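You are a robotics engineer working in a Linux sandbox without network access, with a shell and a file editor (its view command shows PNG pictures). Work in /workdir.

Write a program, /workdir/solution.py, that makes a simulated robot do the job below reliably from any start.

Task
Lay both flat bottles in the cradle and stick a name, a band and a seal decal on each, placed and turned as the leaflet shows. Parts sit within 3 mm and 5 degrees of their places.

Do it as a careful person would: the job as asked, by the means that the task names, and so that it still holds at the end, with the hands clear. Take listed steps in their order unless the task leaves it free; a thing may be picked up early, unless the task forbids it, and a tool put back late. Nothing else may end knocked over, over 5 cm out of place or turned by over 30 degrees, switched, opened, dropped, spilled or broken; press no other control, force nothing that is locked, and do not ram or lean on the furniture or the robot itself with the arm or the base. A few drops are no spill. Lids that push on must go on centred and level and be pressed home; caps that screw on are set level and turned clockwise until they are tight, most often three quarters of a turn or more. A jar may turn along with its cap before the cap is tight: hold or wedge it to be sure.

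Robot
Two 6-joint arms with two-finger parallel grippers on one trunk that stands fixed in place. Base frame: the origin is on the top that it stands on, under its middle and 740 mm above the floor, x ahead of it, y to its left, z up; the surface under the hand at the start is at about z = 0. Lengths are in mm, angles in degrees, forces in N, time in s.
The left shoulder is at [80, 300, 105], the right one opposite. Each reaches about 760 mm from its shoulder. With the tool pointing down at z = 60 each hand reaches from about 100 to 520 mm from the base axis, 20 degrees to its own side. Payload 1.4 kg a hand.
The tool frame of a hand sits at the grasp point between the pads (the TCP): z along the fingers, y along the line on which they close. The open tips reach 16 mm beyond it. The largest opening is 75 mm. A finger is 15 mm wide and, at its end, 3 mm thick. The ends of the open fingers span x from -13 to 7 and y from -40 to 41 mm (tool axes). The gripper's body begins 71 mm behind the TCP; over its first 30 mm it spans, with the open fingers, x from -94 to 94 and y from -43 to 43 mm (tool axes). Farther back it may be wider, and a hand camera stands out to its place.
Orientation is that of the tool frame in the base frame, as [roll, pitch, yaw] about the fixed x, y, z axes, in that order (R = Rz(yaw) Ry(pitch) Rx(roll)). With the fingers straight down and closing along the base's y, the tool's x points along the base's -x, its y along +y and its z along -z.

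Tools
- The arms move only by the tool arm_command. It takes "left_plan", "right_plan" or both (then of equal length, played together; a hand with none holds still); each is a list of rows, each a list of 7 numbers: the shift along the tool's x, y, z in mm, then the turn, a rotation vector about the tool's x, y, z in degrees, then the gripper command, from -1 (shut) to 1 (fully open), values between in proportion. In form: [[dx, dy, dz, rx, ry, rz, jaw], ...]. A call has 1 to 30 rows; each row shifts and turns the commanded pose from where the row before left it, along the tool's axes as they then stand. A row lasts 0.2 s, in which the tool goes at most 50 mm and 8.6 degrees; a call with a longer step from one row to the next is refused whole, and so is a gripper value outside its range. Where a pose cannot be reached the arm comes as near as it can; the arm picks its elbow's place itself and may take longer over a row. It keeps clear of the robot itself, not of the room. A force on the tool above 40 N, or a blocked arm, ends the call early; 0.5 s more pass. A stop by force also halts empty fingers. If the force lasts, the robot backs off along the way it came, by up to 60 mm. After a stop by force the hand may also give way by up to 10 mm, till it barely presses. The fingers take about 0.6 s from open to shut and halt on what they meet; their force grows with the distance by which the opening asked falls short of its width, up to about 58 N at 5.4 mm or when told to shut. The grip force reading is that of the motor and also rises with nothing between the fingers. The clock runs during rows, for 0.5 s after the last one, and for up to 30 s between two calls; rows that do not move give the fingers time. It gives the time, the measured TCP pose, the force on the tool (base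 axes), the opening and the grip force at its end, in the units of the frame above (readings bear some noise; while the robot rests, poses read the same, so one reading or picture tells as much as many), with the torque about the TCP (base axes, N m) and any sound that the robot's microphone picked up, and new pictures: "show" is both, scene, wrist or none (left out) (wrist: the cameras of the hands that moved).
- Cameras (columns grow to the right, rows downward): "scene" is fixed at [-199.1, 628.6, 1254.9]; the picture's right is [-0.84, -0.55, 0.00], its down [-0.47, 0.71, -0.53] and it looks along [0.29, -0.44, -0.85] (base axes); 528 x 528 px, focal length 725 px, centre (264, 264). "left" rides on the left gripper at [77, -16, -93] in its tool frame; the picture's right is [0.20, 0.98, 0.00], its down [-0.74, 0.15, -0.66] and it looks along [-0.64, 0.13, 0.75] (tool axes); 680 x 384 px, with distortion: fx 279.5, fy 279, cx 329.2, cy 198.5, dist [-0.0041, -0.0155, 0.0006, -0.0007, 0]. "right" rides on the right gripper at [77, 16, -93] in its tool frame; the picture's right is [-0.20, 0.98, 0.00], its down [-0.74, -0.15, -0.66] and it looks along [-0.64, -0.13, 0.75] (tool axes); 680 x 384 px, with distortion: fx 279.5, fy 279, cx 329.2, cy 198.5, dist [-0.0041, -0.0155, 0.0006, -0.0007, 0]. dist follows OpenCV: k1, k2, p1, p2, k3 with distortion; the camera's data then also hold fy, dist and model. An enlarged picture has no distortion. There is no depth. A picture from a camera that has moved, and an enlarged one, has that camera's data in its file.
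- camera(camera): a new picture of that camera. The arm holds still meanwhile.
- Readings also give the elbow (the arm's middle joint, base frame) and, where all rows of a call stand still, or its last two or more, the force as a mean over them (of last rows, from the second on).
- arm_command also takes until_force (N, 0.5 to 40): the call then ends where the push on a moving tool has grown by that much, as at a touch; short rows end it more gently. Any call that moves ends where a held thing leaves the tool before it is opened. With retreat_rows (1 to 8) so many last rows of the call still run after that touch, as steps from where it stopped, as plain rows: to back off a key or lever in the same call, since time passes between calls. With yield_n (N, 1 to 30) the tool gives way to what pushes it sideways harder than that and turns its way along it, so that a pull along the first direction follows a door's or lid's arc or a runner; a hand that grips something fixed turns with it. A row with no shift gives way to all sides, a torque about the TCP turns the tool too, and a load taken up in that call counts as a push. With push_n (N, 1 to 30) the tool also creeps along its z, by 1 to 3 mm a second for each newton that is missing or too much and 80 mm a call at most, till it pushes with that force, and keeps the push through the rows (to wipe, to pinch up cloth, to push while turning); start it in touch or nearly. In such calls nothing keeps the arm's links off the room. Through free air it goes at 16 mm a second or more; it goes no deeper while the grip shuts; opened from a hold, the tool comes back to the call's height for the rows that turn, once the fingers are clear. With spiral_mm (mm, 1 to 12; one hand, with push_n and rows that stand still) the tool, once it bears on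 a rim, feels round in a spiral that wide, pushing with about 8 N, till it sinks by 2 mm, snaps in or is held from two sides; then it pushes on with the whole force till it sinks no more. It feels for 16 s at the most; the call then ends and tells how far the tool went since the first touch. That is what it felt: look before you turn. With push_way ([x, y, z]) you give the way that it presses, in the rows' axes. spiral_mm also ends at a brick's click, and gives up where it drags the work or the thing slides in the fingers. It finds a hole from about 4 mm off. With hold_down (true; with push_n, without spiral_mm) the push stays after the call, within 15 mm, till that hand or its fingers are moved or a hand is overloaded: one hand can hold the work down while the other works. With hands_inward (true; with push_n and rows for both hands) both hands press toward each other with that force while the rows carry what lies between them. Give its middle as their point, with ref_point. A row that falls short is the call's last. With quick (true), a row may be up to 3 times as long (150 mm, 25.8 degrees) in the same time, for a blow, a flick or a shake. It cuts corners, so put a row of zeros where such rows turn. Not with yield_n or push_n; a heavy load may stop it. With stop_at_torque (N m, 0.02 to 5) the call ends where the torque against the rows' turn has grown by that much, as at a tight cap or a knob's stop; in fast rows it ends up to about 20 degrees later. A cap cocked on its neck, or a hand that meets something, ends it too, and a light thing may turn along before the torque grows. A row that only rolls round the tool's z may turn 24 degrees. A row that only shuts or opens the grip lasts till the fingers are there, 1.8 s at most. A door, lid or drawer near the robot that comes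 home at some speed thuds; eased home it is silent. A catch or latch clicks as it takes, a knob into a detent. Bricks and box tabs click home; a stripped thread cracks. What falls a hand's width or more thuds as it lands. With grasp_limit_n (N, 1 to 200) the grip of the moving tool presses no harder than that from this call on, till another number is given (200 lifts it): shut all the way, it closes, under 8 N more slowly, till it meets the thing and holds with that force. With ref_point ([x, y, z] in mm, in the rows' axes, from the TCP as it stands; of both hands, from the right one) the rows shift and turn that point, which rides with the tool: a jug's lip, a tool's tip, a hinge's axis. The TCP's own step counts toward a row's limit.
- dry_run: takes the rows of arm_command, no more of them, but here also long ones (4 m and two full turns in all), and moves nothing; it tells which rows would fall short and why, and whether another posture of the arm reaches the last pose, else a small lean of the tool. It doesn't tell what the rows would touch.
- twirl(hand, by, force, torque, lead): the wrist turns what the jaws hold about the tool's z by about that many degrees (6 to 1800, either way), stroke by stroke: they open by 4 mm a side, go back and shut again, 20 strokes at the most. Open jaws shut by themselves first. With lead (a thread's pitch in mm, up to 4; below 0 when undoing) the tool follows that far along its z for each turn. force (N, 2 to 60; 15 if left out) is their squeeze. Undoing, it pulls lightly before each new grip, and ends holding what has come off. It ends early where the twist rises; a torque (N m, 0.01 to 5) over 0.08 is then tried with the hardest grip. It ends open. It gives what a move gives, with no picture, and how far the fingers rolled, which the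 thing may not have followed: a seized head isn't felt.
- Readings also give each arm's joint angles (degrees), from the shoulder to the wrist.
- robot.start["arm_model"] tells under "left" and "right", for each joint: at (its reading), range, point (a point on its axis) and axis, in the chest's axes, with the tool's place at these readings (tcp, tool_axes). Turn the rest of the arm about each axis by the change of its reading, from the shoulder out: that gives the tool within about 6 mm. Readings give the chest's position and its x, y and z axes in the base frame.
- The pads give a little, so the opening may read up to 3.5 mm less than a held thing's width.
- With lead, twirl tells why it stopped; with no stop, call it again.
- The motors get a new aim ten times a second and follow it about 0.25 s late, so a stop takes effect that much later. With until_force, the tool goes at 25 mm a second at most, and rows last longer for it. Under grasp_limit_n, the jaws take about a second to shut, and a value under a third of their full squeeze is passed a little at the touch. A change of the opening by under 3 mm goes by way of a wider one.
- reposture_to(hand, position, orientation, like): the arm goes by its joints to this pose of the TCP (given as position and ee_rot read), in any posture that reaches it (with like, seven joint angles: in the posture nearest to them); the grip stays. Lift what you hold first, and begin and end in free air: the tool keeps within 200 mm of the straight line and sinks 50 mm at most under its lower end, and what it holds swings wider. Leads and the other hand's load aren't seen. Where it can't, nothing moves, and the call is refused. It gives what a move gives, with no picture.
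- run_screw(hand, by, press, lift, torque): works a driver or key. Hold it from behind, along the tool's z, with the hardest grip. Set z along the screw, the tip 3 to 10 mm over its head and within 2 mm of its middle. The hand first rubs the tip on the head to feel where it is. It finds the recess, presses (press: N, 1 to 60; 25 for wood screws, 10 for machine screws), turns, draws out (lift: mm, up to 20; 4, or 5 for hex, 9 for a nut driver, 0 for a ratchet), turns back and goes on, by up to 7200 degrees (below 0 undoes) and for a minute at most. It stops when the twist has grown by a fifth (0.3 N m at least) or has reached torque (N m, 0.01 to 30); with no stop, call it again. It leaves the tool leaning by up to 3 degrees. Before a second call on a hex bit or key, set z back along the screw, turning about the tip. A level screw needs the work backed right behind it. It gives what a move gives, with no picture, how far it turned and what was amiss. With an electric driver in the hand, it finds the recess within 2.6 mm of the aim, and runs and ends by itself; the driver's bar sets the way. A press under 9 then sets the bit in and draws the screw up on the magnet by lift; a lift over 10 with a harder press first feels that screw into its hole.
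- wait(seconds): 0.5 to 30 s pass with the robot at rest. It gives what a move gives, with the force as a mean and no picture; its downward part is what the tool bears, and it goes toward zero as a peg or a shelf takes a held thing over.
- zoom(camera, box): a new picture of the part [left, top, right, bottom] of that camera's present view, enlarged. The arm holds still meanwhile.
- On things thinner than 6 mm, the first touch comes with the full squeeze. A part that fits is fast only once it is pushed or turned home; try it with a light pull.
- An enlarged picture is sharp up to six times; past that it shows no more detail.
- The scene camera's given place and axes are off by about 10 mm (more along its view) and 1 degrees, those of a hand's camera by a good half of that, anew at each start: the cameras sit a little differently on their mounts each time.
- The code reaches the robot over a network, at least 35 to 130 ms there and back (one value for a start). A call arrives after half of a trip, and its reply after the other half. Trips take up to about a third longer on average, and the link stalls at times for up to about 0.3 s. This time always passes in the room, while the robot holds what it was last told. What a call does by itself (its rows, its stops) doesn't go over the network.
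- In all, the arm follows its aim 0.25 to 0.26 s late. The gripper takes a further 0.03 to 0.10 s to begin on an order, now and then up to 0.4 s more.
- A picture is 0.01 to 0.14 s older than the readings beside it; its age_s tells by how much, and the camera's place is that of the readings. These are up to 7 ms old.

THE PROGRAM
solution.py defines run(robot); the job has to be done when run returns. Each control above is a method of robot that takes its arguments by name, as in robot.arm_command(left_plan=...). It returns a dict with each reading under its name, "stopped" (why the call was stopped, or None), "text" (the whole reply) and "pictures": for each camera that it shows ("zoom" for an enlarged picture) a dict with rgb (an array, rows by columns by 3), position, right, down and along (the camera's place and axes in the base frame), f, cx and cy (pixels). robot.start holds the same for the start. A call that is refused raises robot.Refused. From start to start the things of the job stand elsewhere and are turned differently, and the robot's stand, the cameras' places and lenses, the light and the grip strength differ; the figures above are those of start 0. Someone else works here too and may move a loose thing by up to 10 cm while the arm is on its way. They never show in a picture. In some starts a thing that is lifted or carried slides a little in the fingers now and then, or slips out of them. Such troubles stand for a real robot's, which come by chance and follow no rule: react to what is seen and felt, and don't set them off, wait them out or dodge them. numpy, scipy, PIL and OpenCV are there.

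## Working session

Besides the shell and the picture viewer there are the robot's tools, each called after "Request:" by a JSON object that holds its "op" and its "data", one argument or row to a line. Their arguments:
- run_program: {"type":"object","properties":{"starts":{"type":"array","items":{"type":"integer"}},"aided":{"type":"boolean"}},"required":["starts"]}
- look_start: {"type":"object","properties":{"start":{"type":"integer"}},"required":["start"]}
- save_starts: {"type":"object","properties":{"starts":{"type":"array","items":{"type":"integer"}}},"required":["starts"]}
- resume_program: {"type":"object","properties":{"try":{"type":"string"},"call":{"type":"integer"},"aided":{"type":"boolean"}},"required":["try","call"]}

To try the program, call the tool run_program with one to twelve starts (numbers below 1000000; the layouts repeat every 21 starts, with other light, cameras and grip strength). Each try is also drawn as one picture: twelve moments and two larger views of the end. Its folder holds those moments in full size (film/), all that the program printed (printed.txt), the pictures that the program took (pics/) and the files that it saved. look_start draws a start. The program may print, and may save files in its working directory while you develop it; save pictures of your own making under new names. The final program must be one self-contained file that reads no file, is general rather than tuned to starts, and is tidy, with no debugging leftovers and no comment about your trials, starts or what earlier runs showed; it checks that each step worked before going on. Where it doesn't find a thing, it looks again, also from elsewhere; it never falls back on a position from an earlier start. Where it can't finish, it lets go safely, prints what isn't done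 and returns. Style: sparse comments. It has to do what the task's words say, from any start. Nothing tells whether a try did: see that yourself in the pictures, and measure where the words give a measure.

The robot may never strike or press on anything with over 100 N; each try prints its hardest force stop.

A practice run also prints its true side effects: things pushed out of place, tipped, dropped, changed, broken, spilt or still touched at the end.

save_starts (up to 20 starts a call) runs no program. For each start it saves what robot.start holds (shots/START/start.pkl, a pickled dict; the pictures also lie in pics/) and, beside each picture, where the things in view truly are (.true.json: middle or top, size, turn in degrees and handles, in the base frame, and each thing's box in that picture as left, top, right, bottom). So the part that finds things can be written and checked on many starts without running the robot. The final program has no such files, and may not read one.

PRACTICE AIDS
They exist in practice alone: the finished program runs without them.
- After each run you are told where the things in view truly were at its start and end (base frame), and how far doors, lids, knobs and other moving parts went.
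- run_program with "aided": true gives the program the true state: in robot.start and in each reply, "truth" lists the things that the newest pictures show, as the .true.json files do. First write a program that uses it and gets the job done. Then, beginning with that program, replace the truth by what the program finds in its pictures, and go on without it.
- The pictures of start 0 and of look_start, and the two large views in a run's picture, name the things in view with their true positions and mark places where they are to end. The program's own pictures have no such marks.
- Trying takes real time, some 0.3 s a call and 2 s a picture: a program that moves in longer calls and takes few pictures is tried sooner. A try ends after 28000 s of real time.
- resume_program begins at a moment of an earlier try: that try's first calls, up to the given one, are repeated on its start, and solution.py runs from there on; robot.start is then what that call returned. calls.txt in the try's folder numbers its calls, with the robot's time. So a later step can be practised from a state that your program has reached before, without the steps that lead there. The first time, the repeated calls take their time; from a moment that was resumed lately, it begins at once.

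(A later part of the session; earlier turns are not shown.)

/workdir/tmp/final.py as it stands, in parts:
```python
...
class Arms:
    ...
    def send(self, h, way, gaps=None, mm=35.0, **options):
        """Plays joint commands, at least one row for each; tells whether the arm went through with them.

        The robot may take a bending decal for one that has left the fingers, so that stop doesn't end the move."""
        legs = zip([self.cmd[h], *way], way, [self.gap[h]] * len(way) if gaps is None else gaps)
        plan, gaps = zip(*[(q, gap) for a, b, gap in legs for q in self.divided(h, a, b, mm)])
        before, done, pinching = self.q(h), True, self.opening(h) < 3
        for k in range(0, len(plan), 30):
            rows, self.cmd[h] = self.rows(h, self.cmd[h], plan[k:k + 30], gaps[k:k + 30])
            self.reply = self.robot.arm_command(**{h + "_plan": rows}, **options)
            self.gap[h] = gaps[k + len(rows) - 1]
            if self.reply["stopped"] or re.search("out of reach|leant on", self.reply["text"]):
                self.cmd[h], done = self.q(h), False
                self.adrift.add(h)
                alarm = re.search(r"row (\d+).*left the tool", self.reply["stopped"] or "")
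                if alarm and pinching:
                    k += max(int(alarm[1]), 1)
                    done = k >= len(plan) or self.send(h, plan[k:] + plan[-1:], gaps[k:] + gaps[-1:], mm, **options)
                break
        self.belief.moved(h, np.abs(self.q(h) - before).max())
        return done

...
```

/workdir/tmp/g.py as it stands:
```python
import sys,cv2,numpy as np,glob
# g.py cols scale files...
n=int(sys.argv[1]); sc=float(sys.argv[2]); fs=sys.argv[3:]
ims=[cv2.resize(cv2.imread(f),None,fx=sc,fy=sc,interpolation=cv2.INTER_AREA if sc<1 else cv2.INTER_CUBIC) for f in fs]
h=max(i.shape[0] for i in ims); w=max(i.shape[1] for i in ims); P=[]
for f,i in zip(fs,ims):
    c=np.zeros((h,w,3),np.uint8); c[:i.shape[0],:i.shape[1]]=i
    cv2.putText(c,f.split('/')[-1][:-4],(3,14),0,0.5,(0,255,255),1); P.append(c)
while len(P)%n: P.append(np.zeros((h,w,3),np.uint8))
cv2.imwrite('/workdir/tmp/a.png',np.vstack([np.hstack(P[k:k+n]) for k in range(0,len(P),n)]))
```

Request:
{"op": "run_program", "data": {
  "starts": [163,164,165,166,167,168,169,170,171,172,173,174]
}}

```text
start 163: the program ran to its end; ended at 1250 s after 713 calls; force stops 0; side effects: none; picture: runs/146_start163/film.png
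truly, at the start (base frame, mm): flat red bottle middle [250.0, 444.0, 17.0], turned -100.0 degrees; band decal middle [232.0, 341.0, 75.0], turned -17.0 degrees; name decal middle [226.0, 301.0, 75.0], turned -107.0 degrees; blue seal decal middle [207.0, 259.0, 75.0], turned -17.0 degrees; flat red bottle middle [329.0, -350.0, 17.0], turned -102.0 degrees; band decal middle [223.0, -137.0, 75.0], turned -36.0 degrees; name decal middle [203.0, -173.0, 75.0], turned -126.0 degrees; green seal decal middle [172.0, -206.0, 75.0], turned -36.0 degrees; decal feeder middle [256.0, 288.0, 38.0], turned -107.0 degrees; name decal carton middle [560.0, -290.0, 35.0], turned -87.0 degrees; decal feeder middle [228.0, -195.0, 38.0], turned -126.0 degrees; seal decal carton middle [550.0, -465.0, 35.0], turned -95.0 degrees; leaflet middle [481.0, 42.0, 133.0], turned -93.0 degrees; decal squeegee middle [315.0, 40.0, 30.0], turned -90.0 degrees
truly, at the end (base frame, mm): flat red bottle middle [168.0, 108.0, 43.0], turned -90.0 degrees; band decal middle [102.0, 109.0, 60.0], turned -91.0 degrees; name decal middle [148.0, 108.0, 60.0], turned -91.0 degrees; blue seal decal middle [199.0, 109.0, 60.0], turned -90.0 degrees; flat red bottle middle [167.0, -27.0, 43.0], turned -90.0 degrees; band decal middle [101.0, -26.0, 60.0], turned -90.0 degrees; name decal middle [147.0, -28.0, 60.0], turned -91.0 degrees; green seal decal middle [197.0, -28.0, 60.0], turned -90.0 degrees; seal decal carton middle [550.0, -465.0, 35.0], turned -95.0 degrees; decal feeder middle [253.0, 292.0, 38.0], turned -107.0 degrees; name decal carton middle [560.0, -290.0, 35.0], turned -87.0 degrees; decal feeder middle [229.0, -195.0, 38.0], turned -127.0 degrees; orange roller middle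 [295.0, -868.0, 20.0], turned 0.0 degrees; heel stop middle [165.0, -855.0, 39.0], turned -94.0 degrees; orange roller middle [295.0, -926.0, 20.0], turned 0.0 degrees
Both bottles lie in the cradle with their three decals.

start 164: the program ran to its end; ended at 1304 s after 786 calls; force stops 0; side effects: none; picture: runs/146_start164/film.png
truly, at the start (base frame, mm): flat red bottle middle [248.0, 346.0, 17.0], turned -73.0 degrees; band decal middle [265.0, 222.0, 75.0], turned 4.0 degrees; name decal middle [274.0, 182.0, 75.0], turned -86.0 degrees; blue seal decal middle [271.0, 136.0, 75.0], turned 4.0 degrees; flat red bottle middle [232.0, -425.0, 17.0], turned -119.0 degrees; band decal middle [258.0, -171.0, 75.0], turned -16.0 degrees; name decal middle [252.0, -213.0, 75.0], turned -106.0 degrees; decal feeder middle [283.0, -224.0, 38.0], turned -106.0 degrees; decal feeder middle [307.0, 181.0, 38.0], turned -86.0 degrees; name decal carton middle [560.0, -390.0, 35.0], turned -87.0 degrees; decal squeegee middle [315.0, -60.0, 30.0], turned -90.0 degrees; leaflet middle [525.0, 30.0, 133.0], turned -92.0 degrees; seal decal carton middle [550.0, -565.0, 35.0], turned -95.0 degrees
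truly, at the end (base frame, mm): flat red bottle middle [167.0, 9.0, 43.0], turned -90.0 degrees; band decal middle [100.0, 10.0, 60.0], turned -91.0 degrees; name decal middle [147.0, 8.0, 60.0], turned -90.0 degrees; blue seal decal middle [196.0, 8.0, 60.0], turned -90.0 degrees; flat red bottle middle [170.0, -127.0, 43.0], turned -90.0 degrees; band decal middle [103.0, -127.0, 60.0], turned -90.0 degrees; name decal middle [149.0, -128.0, 60.0], turned -90.0 degrees; green seal decal middle [198.0, -127.0, 60.0], turned -90.0 degrees; seal decal carton middle [550.0, -565.0, 35.0], turned -95.0 degrees; name decal carton middle [560.0, -390.0, 35.0], turned -87.0 degrees; decal feeder middle [275.0, -222.0, 38.0], turned -105.0 degrees; decal feeder middle [307.0, 181.0, 38.0], turned -86.0 degrees
Both bottles lie in the cradle with their three decals.

start 165: the program ran to its end; ended at 1508 s after 858 calls; force stops 0; side effects: none; picture: runs/146_start165/film.png
truly, at the start (base frame, mm): flat red bottle middle [279.0, 387.0, 17.0], turned -47.0 degrees; band decal middle [234.0, 226.0, 75.0], turned 11.0 degrees; name decal middle [248.0, 187.0, 75.0], turned -79.0 degrees; blue seal decal middle [251.0, 141.0, 75.0], turned 11.0 degrees; flat red bottle middle [243.0, -385.0, 17.0], turned -72.0 degrees; band decal middle [208.0, -181.0, 75.0], turned 22.0 degrees; green seal decal middle [240.0, -261.0, 75.0], turned 22.0 degrees; leaflet middle [496.0, 167.0, 133.0], turned -95.0 degrees; decal feeder middle [281.0, 190.0, 38.0], turned -79.0 degrees; decal feeder middle [260.0, -208.0, 38.0], turned -68.0 degrees; name decal carton middle [560.0, -290.0, 35.0], turned -87.0 degrees; seal decal carton middle [550.0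, -465.0, 35.0], turned -95.0 degrees; decal squeegee middle [315.0, 40.0, 30.0], turned -90.0 degrees
truly, at the end (base frame, mm): flat red bottle middle [169.0, 109.0, 43.0], turned -90.0 degrees; band decal middle [102.0, 107.0, 60.0], turned -90.0 degrees; name decal middle [148.0, 107.0, 60.0], turned -90.0 degrees; blue seal decal middle [198.0, 108.0, 60.0], turned -90.0 degrees; flat red bottle middle [169.0, -28.0, 43.0], turned -90.0 degrees; band decal middle [101.0, -28.0, 60.0], turned -91.0 degrees; name decal middle [149.0, -29.0, 60.0], turned -90.0 degrees; green seal decal middle [200.0, -28.0, 60.0], turned -91.0 degrees; seal decal carton middle [550.0, -465.0, 35.0], turned -95.0 degrees; decal feeder middle [255.0, -209.0, 38.0], turned -67.0 degrees; name decal carton middle [560.0, -290.0, 35.0], turned -87.0 degrees; orange roller middle [295.0, -868.0, 20.0], turned 0.0 degrees; decal feeder middle [277.0, 190.0, 38.0], turned -79.0 degrees; heel stop middle [165.0, -855.0, 39.0], turned -94.0 degrees; leaflet middle [496.0, 167.0, 133.0], turned -95.0 degrees
Both bottles lie in the cradle with their three decals.

start 166: the program ran to its end; ended at 1490 s after 887 calls; force stops 0; side effects: none; picture: runs/146_start166/film.png
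truly, at the start (base frame, mm): flat red bottle middle [229.0, 364.0, 17.0], turned -82.0 degrees; band decal middle [244.0, 223.0, 75.0], turned 30.0 degrees; name decal middle [270.0, 191.0, 75.0], turned -60.0 degrees; blue seal decal middle [288.0, 149.0, 75.0], turned 30.0 degrees; flat red bottle middle [302.0, -304.0, 17.0], turned -94.0 degrees; band decal middle [133.0, -131.0, 75.0], turned 28.0 degrees; name decal middle [158.0, -164.0, 75.0], turned -62.0 degrees; green seal decal middle [174.0, -206.0, 75.0], turned 28.0 degrees; decal feeder middle [300.0, 204.0, 38.0], turned -60.0 degrees; name decal carton middle [560.0, -290.0, 35.0], turned -87.0 degrees; leaflet middle [516.0, 125.0, 133.0], turned -91.0 degrees; seal decal carton middle [550.0, -465.0, 35.0], turned -95.0 degrees; decal feeder middle [188.0, -151.0, 38.0], turned -62.0 degrees; decal squeegee middle [315.0, 40.0, 30.0], turned -90.0 degrees
truly, at the end (base frame, mm): flat red bottle middle [167.0, 109.0, 43.0], turned -90.0 degrees; band decal middle [100.0, 108.0, 60.0], turned -91.0 degrees; name decal middle [147.0, 108.0, 60.0], turned -91.0 degrees; blue seal decal middle [198.0, 108.0, 60.0], turned -90.0 degrees; flat red bottle middle [167.0, -27.0, 43.0], turned -90.0 degrees; band decal middle [100.0, -27.0, 60.0], turned -91.0 degrees; name decal middle [147.0, -28.0, 60.0], turned -90.0 degrees; green seal decal middle [197.0, -26.0, 60.0], turned -90.0 degrees; seal decal carton middle [550.0, -465.0, 35.0], turned -95.0 degrees; decal feeder middle [294.0, 203.0, 38.0], turned -60.0 degrees; name decal carton middle [560.0, -290.0, 35.0], turned -87.0 degrees; orange roller middle [295.0, -868.0, 20.0], turned 0.0 degrees; heel stop middle [165.0, -855.0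, 39.0], turned -94.0 degrees; decal feeder middle [189.0, -158.0, 38.0], turned -61.0 degrees
Both bottles lie in the cradle with their three decals.

start 167: the program ran to its end; ended at 1455 s after 852 calls; force stops 0; side effects: none; picture: runs/146_start167/film.png
truly, at the start (base frame, mm): flat red bottle middle [264.0, 446.0, 17.0], turned -105.0 degrees; band decal middle [251.0, 342.0, 75.0], turned -15.0 degrees; name decal middle [246.0, 301.0, 75.0], turned -105.0 degrees; blue seal decal middle [228.0, 259.0, 75.0], turned -15.0 degrees; flat red bottle middle [294.0, -348.0, 17.0], turned -72.0 degrees; band decal middle [104.0, -142.0, 75.0], turned 11.0 degrees; name decal middle [117.0, -181.0, 75.0], turned -79.0 degrees; green seal decal middle [120.0, -226.0, 75.0], turned 11.0 degrees; decal feeder middle [276.0, 289.0, 38.0], turned -105.0 degrees; name decal carton middle [560.0, -290.0, 35.0], turned -87.0 degrees; leaflet middle [477.0, 133.0, 133.0], turned -96.0 degrees; seal decal carton middle [550.0, -465.0, 35.0], turned -95.0 degrees; decal squeegee middle [315.0, 40.0, 30.0], turned -90.0 degrees; decal feeder middle [150.0, -178.0, 38.0], turned -79.0 degrees
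truly, at the end (base frame, mm): flat red bottle middle [167.0, 109.0, 43.0], turned -90.0 degrees; band decal middle [100.0, 108.0, 60.0], turned -91.0 degrees; name decal middle [147.0, 109.0, 60.0], turned -90.0 degrees; blue seal decal middle [197.0, 108.0, 60.0], turned -91.0 degrees; flat red bottle middle [167.0, -27.0, 43.0], turned -90.0 degrees; band decal middle [100.0, -27.0, 60.0], turned -91.0 degrees; name decal middle [148.0, -28.0, 60.0], turned -91.0 degrees; green seal decal middle [196.0, -27.0, 60.0], turned -91.0 degrees; decal feeder middle [275.0, 288.0, 38.0], turned -104.0 degrees; seal decal carton middle [550.0, -465.0, 35.0], turned -95.0 degrees; name decal carton middle [560.0, -290.0, 35.0], turned -87.0 degrees; orange roller middle [295.0, -868.0, 20.0], turned 0.0 degrees; heel stop middle [165.0, -855.0, 39.0], turned -94.0 degrees; leaflet middle [477.0, 133.0, 133.0], turned -96.0 degrees; decal feeder middle [160.0, -178.0, 38.0], turned -69.0 degrees; orange roller middle [295.0, -926.0, 20.0], turned 0.0 degrees
Both bottles lie in the cradle with their three decals.

start 168: the program ran to its end; ended at 1767 s after 1097 calls; force stops 0; side effects: none; picture: runs/146_start168/film.png
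truly, at the start (base frame, mm): flat red bottle middle [265.0, 335.0, 17.0], turned -60.0 degrees; band decal middle [239.0, 124.0, 75.0], turned 30.0 degrees; name decal middle [265.0, 91.0, 75.0], turned -60.0 degrees; blue seal decal middle [282.0, 49.0, 75.0], turned 30.0 degrees; flat red bottle middle [325.0, -428.0, 17.0], turned -90.0 degrees; band decal middle [217.0, -252.0, 75.0], turned -13.0 degrees; name decal middle [213.0, -293.0, 75.0], turned -103.0 degrees; green seal decal middle [197.0, -335.0, 75.0], turned -13.0 degrees; decal feeder middle [244.0, -303.0, 38.0], turned -103.0 degrees; decal squeegee middle [315.0, -60.0, 30.0], turned -90.0 degrees; leaflet middle [511.0, -38.0, 133.0], turned -97.0 degrees; decal feeder middle [294.0, 105.0, 38.0], turned -60.0 degrees; name decal carton middle [560.0, -390.0, 35.0], turned -87.0 degrees; seal decal carton middle [550.0, -565.0, 35.0], turned -95.0 degrees
truly, at the end (base frame, mm): flat red bottle middle [167.0, 9.0, 43.0], turned -90.0 degrees; band decal middle [101.0, 9.0, 60.0], turned -90.0 degrees; name decal middle [146.0, 9.0, 60.0], turned -91.0 degrees; flat red bottle middle [167.0, -128.0, 43.0], turned -90.0 degrees; band decal middle [100.0, -128.0, 60.0], turned -90.0 degrees; name decal middle [146.0, -128.0, 60.0], turned -89.0 degrees; green seal decal middle [199.0, -127.0, 60.0], turned -90.0 degrees; seal decal carton middle [550.0, -565.0, 35.0], turned -95.0 degrees; decal feeder middle [241.0, -306.0, 38.0], turned -104.0 degrees; name decal carton middle [560.0, -390.0, 35.0], turned -87.0 degrees
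Trouble with the left seal: the decal can't be seen on the bottle
Not done: the left seal isn't in its place.

start 169: the program ran to its end; ended at 1187 s after 708 calls; force stops 0; side effects: none; picture: runs/146_start169/film.png
truly, at the start (base frame, mm): flat red bottle middle [241.0, 342.0, 17.0], turned -62.0 degrees; band decal middle [232.0, 172.0, 75.0], turned 37.0 degrees; name decal middle [261.0, 143.0, 75.0], turned -53.0 degrees; blue seal decal middle [283.0, 103.0, 75.0], turned 37.0 degrees; flat red bottle middle [241.0, -416.0, 17.0], turned -57.0 degrees; band decal middle [291.0, -192.0, 75.0], turned -14.0 degrees; name decal middle [287.0, -233.0, 75.0], turned -104.0 degrees; green seal decal middle [270.0, -275.0, 75.0], turned -14.0 degrees; decal feeder middle [318.0, -244.0, 38.0], turned -104.0 degrees; decal feeder middle [289.0, 160.0, 38.0], turned -53.0 degrees; name decal carton middle [560.0, -340.0, 35.0], turned -87.0 degrees; leaflet middle [496.0, 77.0, 133.0], turned -97.0 degrees; seal decal carton middle [550.0, -515.0, 35.0], turned -95.0 degrees; decal squeegee middle [315.0, -10.0, 30.0], turned -90.0 degrees
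truly, at the end (base frame, mm): flat red bottle middle [167.0, 59.0, 43.0], turned -90.0 degrees; band decal middle [100.0, 59.0, 60.0], turned -90.0 degrees; name decal middle [147.0, 57.0, 60.0], turned -90.0 degrees; blue seal decal middle [198.0, 58.0, 60.0], turned -90.0 degrees; flat red bottle middle [168.0, -77.0, 43.0], turned -90.0 degrees; band decal middle [101.0, -77.0, 60.0], turned -90.0 degrees; name decal middle [147.0, -76.0, 60.0], turned -90.0 degrees; green seal decal middle [197.0, -77.0, 60.0], turned -90.0 degrees; seal decal carton middle [550.0, -515.0, 35.0], turned -95.0 degrees; decal feeder middle [315.0, -246.0, 38.0], turned -103.0 degrees; name decal carton middle [560.0, -340.0, 35.0], turned -87.0 degrees; decal feeder middle [289.0, 160.0, 38.0], turned -53.0 degrees; orange roller middle [295.0, -918.0, 20.0], turned 0.0 degrees
Both bottles lie in the cradle with their three decals.

start 170: the program ran to its end; ended at 1364 s after 808 calls; force stops 0; side effects: none; picture: runs/146_start170/film.png
truly, at the start (base frame, mm): flat red bottle middle [293.0, 352.0, 17.0], turned -77.0 degrees; band decal middle [187.0, 242.0, 75.0], turned -37.0 degrees; name decal middle [167.0, 205.0, 75.0], turned -127.0 degrees; blue seal decal middle [135.0, 173.0, 75.0], turned -37.0 degrees; flat red bottle middle [167.0, -470.0, 17.0], turned -74.0 degrees; band decal middle [208.0, -270.0, 75.0], turned 14.0 degrees; name decal middle [224.0, -308.0, 75.0], turned -76.0 degrees; green seal decal middle [229.0, -353.0, 75.0], turned 14.0 degrees; decal feeder middle [256.0, -303.0, 38.0], turned -76.0 degrees; name decal carton middle [560.0, -390.0, 35.0], turned -87.0 degrees; decal feeder middle [191.0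, 183.0, 38.0], turned -127.0 degrees; leaflet middle [488.0, -57.0, 133.0], turned -86.0 degrees; decal squeegee middle [315.0, -60.0, 30.0], turned -90.0 degrees; seal decal carton middle [550.0, -565.0, 35.0], turned -95.0 degrees
truly, at the end (base frame, mm): flat red bottle middle [167.0, 8.0, 43.0], turned -90.0 degrees; band decal middle [101.0, 9.0, 60.0], turned -89.0 degrees; name decal middle [146.0, 8.0, 60.0], turned -90.0 degrees; blue seal decal middle [198.0, 9.0, 60.0], turned -90.0 degrees; flat red bottle middle [170.0, -127.0, 43.0], turned -90.0 degrees; band decal middle [102.0, -127.0, 60.0], turned -90.0 degrees; name decal middle [148.0, -126.0, 60.0], turned -90.0 degrees; green seal decal middle [199.0, -127.0, 60.0], turned -91.0 degrees; seal decal carton middle [550.0, -565.0, 35.0], turned -95.0 degrees; decal feeder middle [254.0, -301.0, 38.0], turned -76.0 degrees; name decal carton middle [560.0, -390.0, 35.0], turned -87.0 degrees; decal feeder middle [190.0, 184.0, 38.0], turned -126.0 degrees
Both bottles lie in the cradle with their three decals.

start 171: the program ran to its end; ended at 1964 s after 1181 calls; force stops 0; side effects: none; picture: runs/146_start171/film.png
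truly, at the start (base frame, mm): flat red bottle middle [280.0, 294.0, 17.0], turned -98.0 degrees; band decal middle [129.0, 201.0, 75.0], turned 9.0 degrees; name decal middle [142.0, 161.0, 75.0], turned -81.0 degrees; blue seal decal middle [143.0, 116.0, 75.0], turned 9.0 degrees; flat red bottle middle [299.0, -386.0, 17.0], turned -103.0 degrees; band decal middle [274.0, -153.0, 75.0], turned -24.0 degrees; name decal middle [263.0, -193.0, 75.0], turned -114.0 degrees; green seal decal middle [239.0, -231.0, 75.0], turned -24.0 degrees; decal feeder middle [291.0, -209.0, 38.0], turned -114.0 degrees; name decal carton middle [560.0, -390.0, 35.0], turned -87.0 degrees; decal feeder middle [174.0, 163.0, 38.0], turned -81.0 degrees; decal squeegee middle [315.0, -60.0, 30.0], turned -90.0 degrees; leaflet middle [502.0, -46.0, 133.0], turned -86.0 degrees; seal decal carton middle [550.0, -565.0, 35.0], turned -95.0 degrees
truly, at the end (base frame, mm): flat red bottle middle [169.0, 9.0, 43.0], turned -90.0 degrees; band decal middle [101.0, 8.0, 60.0], turned -90.0 degrees; name decal middle [147.0, 9.0, 60.0], turned -90.0 degrees; blue seal decal middle [198.0, 8.0, 60.0], turned -90.0 degrees; flat red bottle middle [169.0, -128.0, 43.0], turned -90.0 degrees; band decal middle [102.0, -129.0, 60.0], turned -90.0 degrees; name decal middle [147.0, -127.0, 60.0], turned -90.0 degrees; green seal decal middle [200.0, -128.0, 60.0], turned -90.0 degrees; seal decal carton middle [550.0, -565.0, 35.0], turned -95.0 degrees; name decal carton middle [560.0, -390.0, 35.0], turned -87.0 degrees; decal feeder middle [293.0, -205.0, 38.0], turned -114.0 degrees; decal feeder middle [196.0, 165.0, 38.0], turned -97.0 degrees
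Both bottles lie in the cradle with their three decals.

start 172: the program ran to its end; ended at 1304 s after 776 calls; force stops 0; side effects: none; picture: runs/146_start172/film.png
truly, at the start (base frame, mm): flat red bottle middle [314.0, 345.0, 17.0], turned -78.0 degrees; band decal middle [194.0, 223.0, 75.0], turned -4.0 degrees; name decal middle [197.0, 182.0, 75.0], turned -94.0 degrees; blue seal decal middle [187.0, 138.0, 75.0], turned -4.0 degrees; flat red bottle middle [270.0, -455.0, 17.0], turned -71.0 degrees; band decal middle [266.0, -183.0, 75.0], turned -7.0 degrees; name decal middle [267.0, -225.0, 75.0], turned -97.0 degrees; green seal decal middle [255.0, -269.0, 75.0], turned -7.0 degrees; decal feeder middle [299.0, -232.0, 38.0], turned -97.0 degrees; name decal carton middle [560.0, -390.0, 35.0], turned -87.0 degrees; decal feeder middle [229.0, 176.0, 38.0], turned -94.0 degrees; leaflet middle [512.0, -58.0, 133.0], turned -87.0 degrees; decal squeegee middle [315.0, -60.0, 30.0], turned -90.0 degrees; seal decal carton middle [550.0, -565.0, 35.0], turned -95.0 degrees
truly, at the end (base frame, mm): flat red bottle middle [168.0, 9.0, 43.0], turned -90.0 degrees; band decal middle [103.0, 9.0, 60.0], turned -90.0 degrees; name decal middle [148.0, 8.0, 60.0], turned -90.0 degrees; blue seal decal middle [198.0, 10.0, 60.0], turned -90.0 degrees; flat red bottle middle [167.0, -127.0, 43.0], turned -90.0 degrees; band decal middle [101.0, -128.0, 60.0], turned -90.0 degrees; name decal middle [146.0, -127.0, 60.0], turned -90.0 degrees; green seal decal middle [198.0, -127.0, 60.0], turned -90.0 degrees; seal decal carton middle [550.0, -565.0, 35.0], turned -95.0 degrees; name decal carton middle [560.0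, -390.0, 35.0], turned -87.0 degrees; decal feeder middle [297.0, -230.0, 38.0], turned -98.0 degrees; decal feeder middle [227.0, 180.0, 38.0], turned -94.0 degrees
Both bottles lie in the cradle with their three decals.

start 173: the program ran to its end; ended at 1292 s after 735 calls; force stops 0; side effects: none; picture: runs/146_start173/film.png
truly, at the start (base frame, mm): flat red bottle middle [250.0, 411.0, 17.0], turned -102.0 degrees; band decal middle [253.0, 213.0, 75.0], turned 6.0 degrees; name decal middle [263.0, 173.0, 75.0], turned -84.0 degrees; blue seal decal middle [262.0, 128.0, 75.0], turned 6.0 degrees; flat red bottle middle [214.0, -400.0, 17.0], turned -76.0 degrees; band decal middle [170.0, -208.0, 75.0], turned 3.0 degrees; green seal decal middle [175.0, -293.0, 75.0], turned 3.0 degrees; decal feeder middle [296.0, 174.0, 38.0], turned -84.0 degrees; name decal carton middle [560.0, -340.0, 35.0], turned -87.0 degrees; decal feeder middle [211.0, -250.0, 38.0], turned -87.0 degrees; leaflet middle [508.0, 80.0, 133.0], turned -96.0 degrees; seal decal carton middle [550.0, -515.0, 35.0], turned -95.0 degrees; decal squeegee middle [315.0, -10.0, 30.0], turned -90.0 degrees
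truly, at the end (base frame, mm): flat red bottle middle [168.0, 59.0, 43.0], turned -90.0 degrees; band decal middle [101.0, 59.0, 60.0], turned -90.0 degrees; name decal middle [147.0, 58.0, 60.0], turned -90.0 degrees; blue seal decal middle [199.0, 59.0, 60.0], turned -90.0 degrees; flat red bottle middle [168.0, -77.0, 43.0], turned -90.0 degrees; band decal middle [101.0, -76.0, 60.0], turned -90.0 degrees; name decal middle [147.0, -77.0, 60.0], turned -90.0 degrees; green seal decal middle [198.0, -79.0, 60.0], turned -90.0 degrees; seal decal carton middle [550.0, -515.0, 35.0], turned -95.0 degrees; decal feeder middle [211.0, -255.0, 38.0], turned -88.0 degrees; name decal carton middle [560.0, -340.0, 35.0], turned -87.0 degrees; decal feeder middle [296.0, 174.0, 38.0], turned -84.0 degrees; orange roller middle [295.0, -918.0, 20.0], turned 0.0 degrees
Both bottles lie in the cradle with their three decals.

start 174: the program ran to its end; ended at 1432 s after 854 calls; force stops 0; side effects: none; picture: runs/146_start174/film.png
truly, at the start (base frame, mm): flat red bottle middle [137.0, 461.0, 17.0], turned -76.0 degrees; band decal middle [273.0, 319.0, 75.0], turned -16.0 degrees; name decal middle [267.0, 278.0, 75.0], turned -106.0 degrees; flat red bottle middle [302.0, -356.0, 17.0], turned -75.0 degrees; band decal middle [211.0, -155.0, 75.0], turned 5.0 degrees; name decal middle [221.0, -196.0, 75.0], turned -85.0 degrees; green seal decal middle [219.0, -241.0, 75.0], turned 5.0 degrees; decal feeder middle [297.0, 266.0, 38.0], turned -106.0 degrees; name decal carton middle [560.0, -290.0, 35.0], turned -87.0 degrees; leaflet middle [504.0, 72.0, 133.0], turned -85.0 degrees; decal feeder middle [253.0, -196.0, 38.0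], turned -85.0 degrees; decal squeegee middle [315.0, 40.0, 30.0], turned -90.0 degrees; seal decal carton middle [550.0, -465.0, 35.0], turned -95.0 degrees
truly, at the end (base frame, mm): flat red bottle middle [168.0, 109.0, 43.0], turned -90.0 degrees; band decal middle [101.0, 109.0, 60.0], turned -91.0 degrees; name decal middle [147.0, 108.0, 60.0], turned -90.0 degrees; blue seal decal middle [198.0, 108.0, 60.0], turned -90.0 degrees; flat red bottle middle [167.0, -28.0, 43.0], turned -90.0 degrees; band decal middle [101.0, -28.0, 60.0], turned -90.0 degrees; name decal middle [147.0, -28.0, 60.0], turned -90.0 degrees; green seal decal middle [197.0, -28.0, 60.0], turned -90.0 degrees; seal decal carton middle [550.0, -465.0, 35.0], turned -95.0 degrees; decal feeder middle [297.0, 266.0, 38.0], turned -106.0 degrees; name decal carton middle [560.0, -290.0, 35.0], turned -87.0 degrees; decal feeder middle [253.0, -195.0, 38.0], turned -86.0 degrees; orange roller middle [295.0, -868.0, 20.0], turned 0.0 degrees; heel stop middle [165.0, -855.0, 39.0], turned -94.0 degrees
Both bottles lie in the cradle with their three decals.
```

View /workdir/runs/146_start168/film.png

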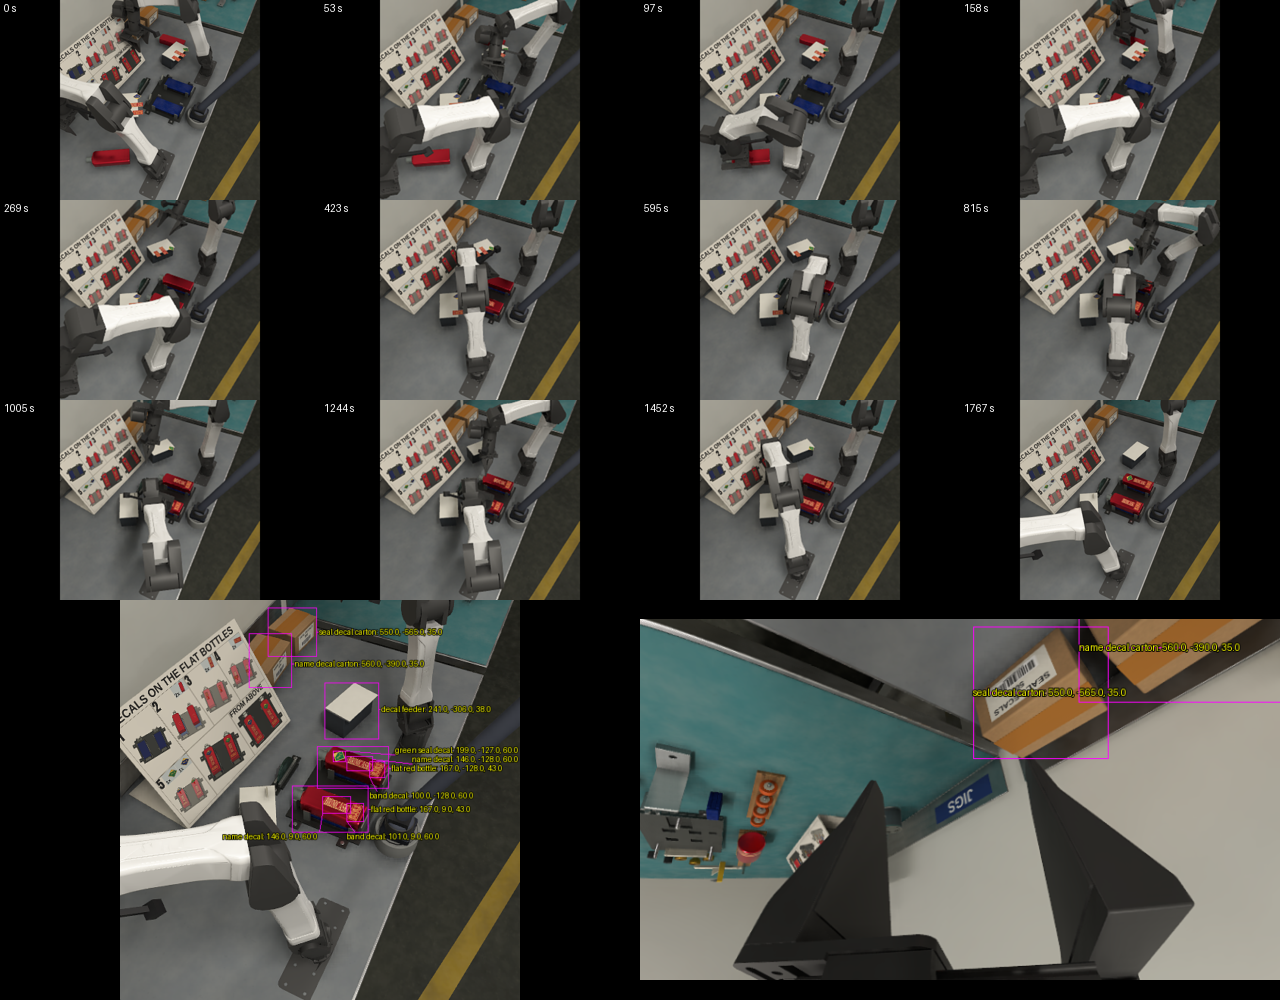

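```bash
cd /workdir; ls runs/146_start168; ls runs/146_start168/pics | grep png | wc -l; ls runs/146_start168/pics | grep png | tr '\n' ' ' | tail -c 3000; echo; awk '{print $1,$2,$4,$5,$6,$7}' runs/146_start168/calls.txt | sed -n '560,720p' | tr '\n' ';' | sed 's/arm_command/A/g; s/  */ /g'
```

```text
calls.txt
film
film.png
pics
printed.txt
solution.py
313
ight.png 192_zoom.png 198_right.png 200_right.png 203_right.png 209_zoom.png 213_zoom.png 218_left.png 219_right.png 221_right.png 224_right.png 230_zoom.png 235_left.png 248_left.png 249_zoom.png 254_left.png 274_left.png 277_right.png 278_zoom.png 282_right.png 285_right.png 288_right.png 292_zoom.png 300_zoom.png 305_left.png 306_right.png 308_right.png 312_right.png 316_zoom.png 321_left.png 333_right.png 334_zoom.png 338_right.png 357_right.png 359_right.png 360_zoom.png 367_left.png 369_left.png 371_left.png 375_zoom.png 379_zoom.png 383_right.png 384_left.png 387_left.png 391_left.png 398_zoom.png 400_left.png 406_zoom.png 411_right.png 422_right.png 423_zoom.png 428_right.png 447_right.png 449_right.png 450_zoom.png 456_left.png 459_left.png 463_left.png 477_zoom.png 483_zoom.png 487_right.png 488_left.png 492_left.png 496_left.png 505_zoom.png 507_left.png 512_zoom.png 514_left.png 519_zoom.png 523_right.png 535_left.png 536_zoom.png 540_left.png 559_left.png 561_left.png 562_zoom.png 566_left.png 568_left.png 570_left.png 577_zoom.png 585_zoom.png 589_right.png 590_left.png 592_left.png 595_left.png 604_zoom.png 605_zoom.png 607_right.png 608_zoom.png 609_zoom.png 611_right.png 612_zoom.png 613_zoom.png 615_right.png 625_right.png 626_left.png 628_left.png 631_left.png 636_zoom.png 637_zoom.png 639_right.png 640_zoom.png 641_zoom.png 643_right.png 644_zoom.png 645_zoom.png 647_right.png 657_right.png 658_left.png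 660_left.png 663_left.png 673_zoom.png 674_zoom.png 676_right.png 677_zoom.png 678_zoom.png 680_right.png 681_zoom.png 682_zoom.png 684_right.png 693_right.png 694_left.png 698_left.png 703_left.png 713_zoom.png 714_zoom.png 716_right.png 717_zoom.png 718_zoom.png 720_right.png 721_zoom.png 722_zoom.png 724_right.png 733_right.png 734_left.png 736_left.png 742_left.png 749_zoom.png 750_zoom.png 752_right.png 753_zoom.png 754_zoom.png 756_right.png 757_zoom.png 758_zoom.png 760_right.png 769_right.png 770_left.png 772_left.png 775_left.png 779_zoom.png 780_zoom.png 782_right.png 783_zoom.png 784_zoom.png 786_right.png 787_zoom.png 788_zoom.png 790_right.png 800_right.png 801_left.png 803_left.png 807_left.png 817_zoom.png 818_zoom.png 820_right.png 821_zoom.png 822_zoom.png 824_right.png 825_zoom.png 826_zoom.png 828_right.png 837_right.png 838_left.png 840_left.png 844_left.png 849_zoom.png 850_zoom.png 852_right.png 854_zoom.png 855_zoom.png 857_right.png 858_zoom.png 859_zoom.png 861_right.png 870_right.png 871_left.png 873_left.png 876_left.png 885_zoom.png 886_zoom.png 888_right.png 889_zoom.png 890_zoom.png 892_right.png 893_zoom.png 894_zoom.png 896_right.png 906_right.png 907_left.png 910_left.png 916_left.png 921_zoom.png 922_zoom.png 924_right.png 925_zoom.png 926_zoom.png 928_right.png 929_zoom.png 930_zoom.png 932_right.png 940_left.png 943_left.png 946_left.png 957_left.png 964_left.png 966_left.png 967_zoom.png 971_left.png 974_left.png 978_left.png 983_zoom.png 987_zoom.png 991_right.png 992_left.png 997_left.png 
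560 997.4 zoom ;561 1000.4 A ;562 1000.7 camera ;563 1002.0 A ;564 1003.5 A ;565 1004.7 A ;566 1006.2 A ;567 1010.3 A ;568 1011.4 A ;569 1012.2 reposture_to ;570 1017.6 A ;571 1017.7 camera ;572 1018.1 camera ;573 1019.6 A ;574 1019.8 camera ;575 1021.1 A ;576 1024.0 A ;577 1024.1 camera ;578 1025.3 A ;579 1027.6 A ;580 1029.8 A ;581 1031.5 A ;582 1031.6 zoom ;583 1031.9 zoom ;584 1034.5 A ;585 1034.6 camera ;586 1034.9 zoom ;587 1035.3 zoom ;588 1038.3 A ;589 1038.4 camera ;590 1038.8 zoom ;591 1039.2 zoom ;592 1042.5 A ;593 1042.7 camera ;594 1044.1 A ;595 1045.5 A ;596 1046.9 A ;597 1048.2 A ;598 1052.9 A ;599 1054.1 A ;600 1055.0 reposture_to ;601 1060.1 A ;602 1060.2 camera ;603 1060.6 camera ;604 1062.4 A ;605 1062.5 camera ;606 1063.9 A ;607 1067.0 A ;608 1067.1 camera ;609 1068.3 A ;610 1069.4 A ;611 1070.5 A ;612 1071.6 A ;613 1072.6 A ;614 1073.7 A ;615 1075.9 A ;616 1078.2 A ;617 1079.7 A ;618 1079.8 zoom ;619 1080.1 zoom ;620 1083.2 A ;621 1083.3 camera ;622 1083.6 zoom ;623 1083.9 zoom ;624 1086.5 A ;625 1086.7 camera ;626 1086.9 zoom ;627 1087.3 zoom ;628 1090.0 A ;629 1090.2 camera ;630 1091.6 A ;631 1093.0 A ;632 1094.5 A ;633 1096.0 A ;634 1100.7 A ;635 1102.0 A ;636 1102.8 reposture_to ;637 1108.2 A ;638 1108.4 camera ;639 1108.7 camera ;640 1110.3 A ;641 1111.3 A ;642 1112.4 A ;643 1112.5 camera ;644 1113.9 A ;645 1114.9 A ;646 1117.8 A ;647 1118.0 camera ;648 1119.3 A ;649 1120.3 A ;650 1121.4 A ;651 1122.4 A ;652 1123.5 A ;653 1124.5 A ;654 1126.8 A ;655 1129.0 A ;656 1130.8 A ;657 1130.9 zoom ;658 1131.2 zoom ;659 1133.9 A ;660 1134.0 camera ;661 1134.4 zoom ;662 1134.6 zoom ;663 1138.0 A ;664 1138.1 camera ;665 1138.5 zoom ;666 1138.8 zoom ;667 1141.5 A ;668 1141.6 camera ;669 1143.2 A ;670 1144.7 A ;671 1146.1 A ;672 1147.3 A ;673 1152.0 A ;674 1153.3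 A ;675 1154.2 reposture_to ;676 1159.2 A ;677 1159.3 camera ;678 1159.8 camera ;679 1161.5 A ;680 1161.7 camera ;681 1163.0 A ;682 1164.1 A ;683 1165.1 A ;684 1166.2 A ;685 1168.8 A ;686 1169.0 camera ;687 1170.2 A ;688 1171.2 A ;689 1173.2 A ;690 1175.5 A ;691 1177.2 A ;692 1177.3 zoom ;693 1177.6 zoom ;694 1180.0 A ;695 1180.2 camera ;696 1180.6 zoom ;697 1180.9 zoom ;698 1183.5 A ;699 1183.6 camera ;700 1183.9 zoom ;701 1184.2 zoom ;702 1186.9 A ;703 1187.0 camera ;704 1188.7 A ;705 1189.9 A ;706 1191.4 A ;707 1192.8 A ;708 1197.3 A ;709 1198.6 A ;710 1199.4 reposture_to ;711 1204.5 A ;712 1204.7 camera ;713 1204.9 camera ;714 1206.8 A ;715 1206.9 camera ;716 1208.3 A ;717 1210.8 A ;718 1210.9 camera ;719 1213.2 A ;720 1215.7 A ;
```

```bash
cd /workdir/runs/146_start168/pics; python /workdir/tmp/g.py 4 0.55 562_zoom.png 570_left.png 577_zoom.png 585_zoom.png 590_left.png 595_left.png 604_zoom.png 605_zoom.png 608_zoom.png 631_left.png 957_left.png 964_left.png; ls | grep png | grep "^1[0-9][0-9][0-9]" | tr '\n' ' '
```

```text
1003_left.png 1013_zoom.png 1016_left.png 1026_zoom.png 1028_left.png 1033_zoom.png 1035_left.png 1045_zoom.png 1049_right.png 1060_left.png 1061_zoom.png 1066_left.png 1086_right.png 1090_right.png 1092_right.png 1094_right.png 1111_right.png 1113_right.png 1115_right.png 1117_right.png 1118_zoom.png 1120_right.png 1121_zoom.png 1123_right.png 1124_zoom.png 1126_right.png 1127_zoom.png 1129_right.png 1130_zoom.png 1132_right.png 1137_right.png 1139_right.png 1141_right.png 1150_right.png 1152_right.png 1153_zoom.png 1155_right.png 1156_zoom.png 1158_right.png 1159_zoom.png 
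```

View /workdir/tmp/a.png

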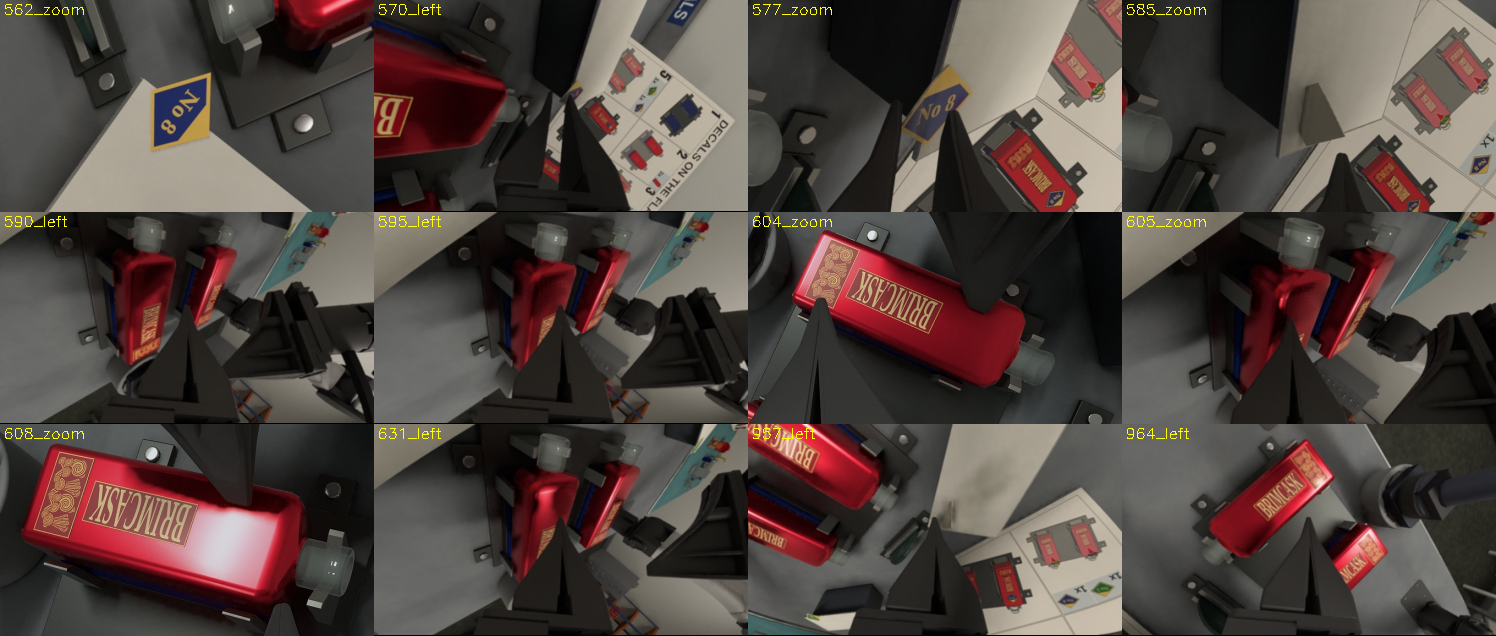

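```bash
cd /workdir; sed -n '535,562p' runs/146_start168/calls.txt | tr '\n' ';'; echo; grep -h "('seal', 'left') [0-9]" runs/14[04]_start*/log.txt runs/139_*/log.txt | grep Pinch | cut -c1-140 | sed 's/.*Pinch/Pinch/' | sort | uniq -c | sort -rn; grep -A45 "('seal', 'left') [0-9].*Pinch" runs/144_start147/log.txt | grep -v "try\| fit\|pin " | cut -c1-200 | head -24; cd runs/146_start168/pics; python /workdir/tmp/g.py 2 1.1 568_left.png 570_left.png 577_zoom.png 585_zoom.png
```

```text
535 972.1 s arm_command;536 972.3 s camera;537 972.6 s camera;538 974.3 s arm_command;539 974.4 s camera;540 975.8 s arm_command;541 978.5 s arm_command;542 978.6 s camera;543 980.0 s arm_command;544 981.1 s arm_command;545 982.1 s arm_command;546 983.2 s arm_command;547 984.2 s arm_command;548 986.3 s arm_command;549 988.5 s arm_command;550 990.2 s arm_command;551 990.3 s zoom;552 990.6 s zoom;553 993.3 s arm_command;554 993.5 s camera;555 993.8 s zoom;556 994.1 s zoom;557 996.6 s arm_command;558 996.7 s camera;559 997.1 s zoom;560 997.4 s zoom;561 1000.4 s arm_command;562 1000.7 s camera;
      9 Pinch(hand='left', flip=1, skew=0, pick=40, lay=50) None
      6 Pinch(hand='left', flip=1, skew=0, pick=50, lay=50) None
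      6 Pinch(hand='left', flip=1, skew=0, pick=45, lay=50) None
      5 Pinch(hand='left', flip=0, skew=15, pick=40, lay=50) None
      2 Pinch(hand='right', flip=1, skew=45, pick=50, lay=50) [-37.5  44. ]
      2 Pinch(hand='left', flip=0, skew=0, pick=45, lay=45) None
      1 Pinch(hand='right', flip=1, skew=0, pick=45, lay=50) [-37.5  44. ]
      1 Pinch(hand='right', flip=0, skew=30, pick=45, lay=55) [-37.5   3. ]
      1 Pinch(hand='left', flip=1, skew=0, pick=50, lay=55) None
      1 Pinch(hand='left', flip=1, skew=0, pick=30, lay=50) None
      1 Pinch(hand='left', flip=1, skew=-30, pick=40, lay=50) None
      1 Pinch(hand='left', flip=0, skew=0, pick=45, lay=65) None
      1 Pinch(hand='left', flip=0, skew=0, pick=45, lay=60) None
      1 Pinch(hand='left', flip=0, skew=0, pick=40, lay=80) None
      1 Pinch(hand='left', flip=0, skew=0, pick=40, lay=45) None
      1 Pinch(hand='left', flip=0, skew=-15, pick=50, lay=50) [-37.5  44. ]
510 ('seal', 'left') 3.1451760686963155 Pinch(hand='left', flip=0, skew=0, pick=45, lay=45) None
515   settle 0 [-0.4  0.4 -0.1 -0.1  0.1  0.1]
517   settle 0 [-0.5  0.7 -0.8 -0.  -0.2  0.1]
520   settle 1 [ 0.1 -0.6  0.1 -0.1  0.2  0. ]
521   settle 0 [-0.1  0.7  0.7  0.  -0.   0. ]
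522 measure l ('seal', 'left') 0.69 [-0.36 -0.42  0.31] -0.1 true None []
522 mend 0.69 1.6 -0.1 4.2 [0.5 2.1]
524 stand [-3.49  4.61] 5.724029682084125
526 measure l ('seal', 'left') 0.17 [0. 0. 0.] 0.0 true None []
528 lookout 18.446024641430142
533   settle 1 [-0.4  0.8 -0.2 -0.1  0.2 -0.1]
536   settle 1 [ 0.3  0.7 -0.5 -0.  -0.1 -0.1]
544   settle 6 [-1.6  0.2 -0.  -0.1 -0.2 -0.4]
546   bear [0.0, -0.8, 5.8] [-1.3  0.8 -1.6  0.3  0.3 -0.1] 1
548 measure r ('seal', 'left') 0.98 [ 0.84 -1.1  -0.3 ] 0.7 true None []
553   settle 0 [ 0.   0.  -0.   0.1 -0.1 -0. ]
555   bear [-0.3, 0.5, 10.5] [ 0.8 -1.3 -1.6 -0.5 -0.2  0. ] 1
```

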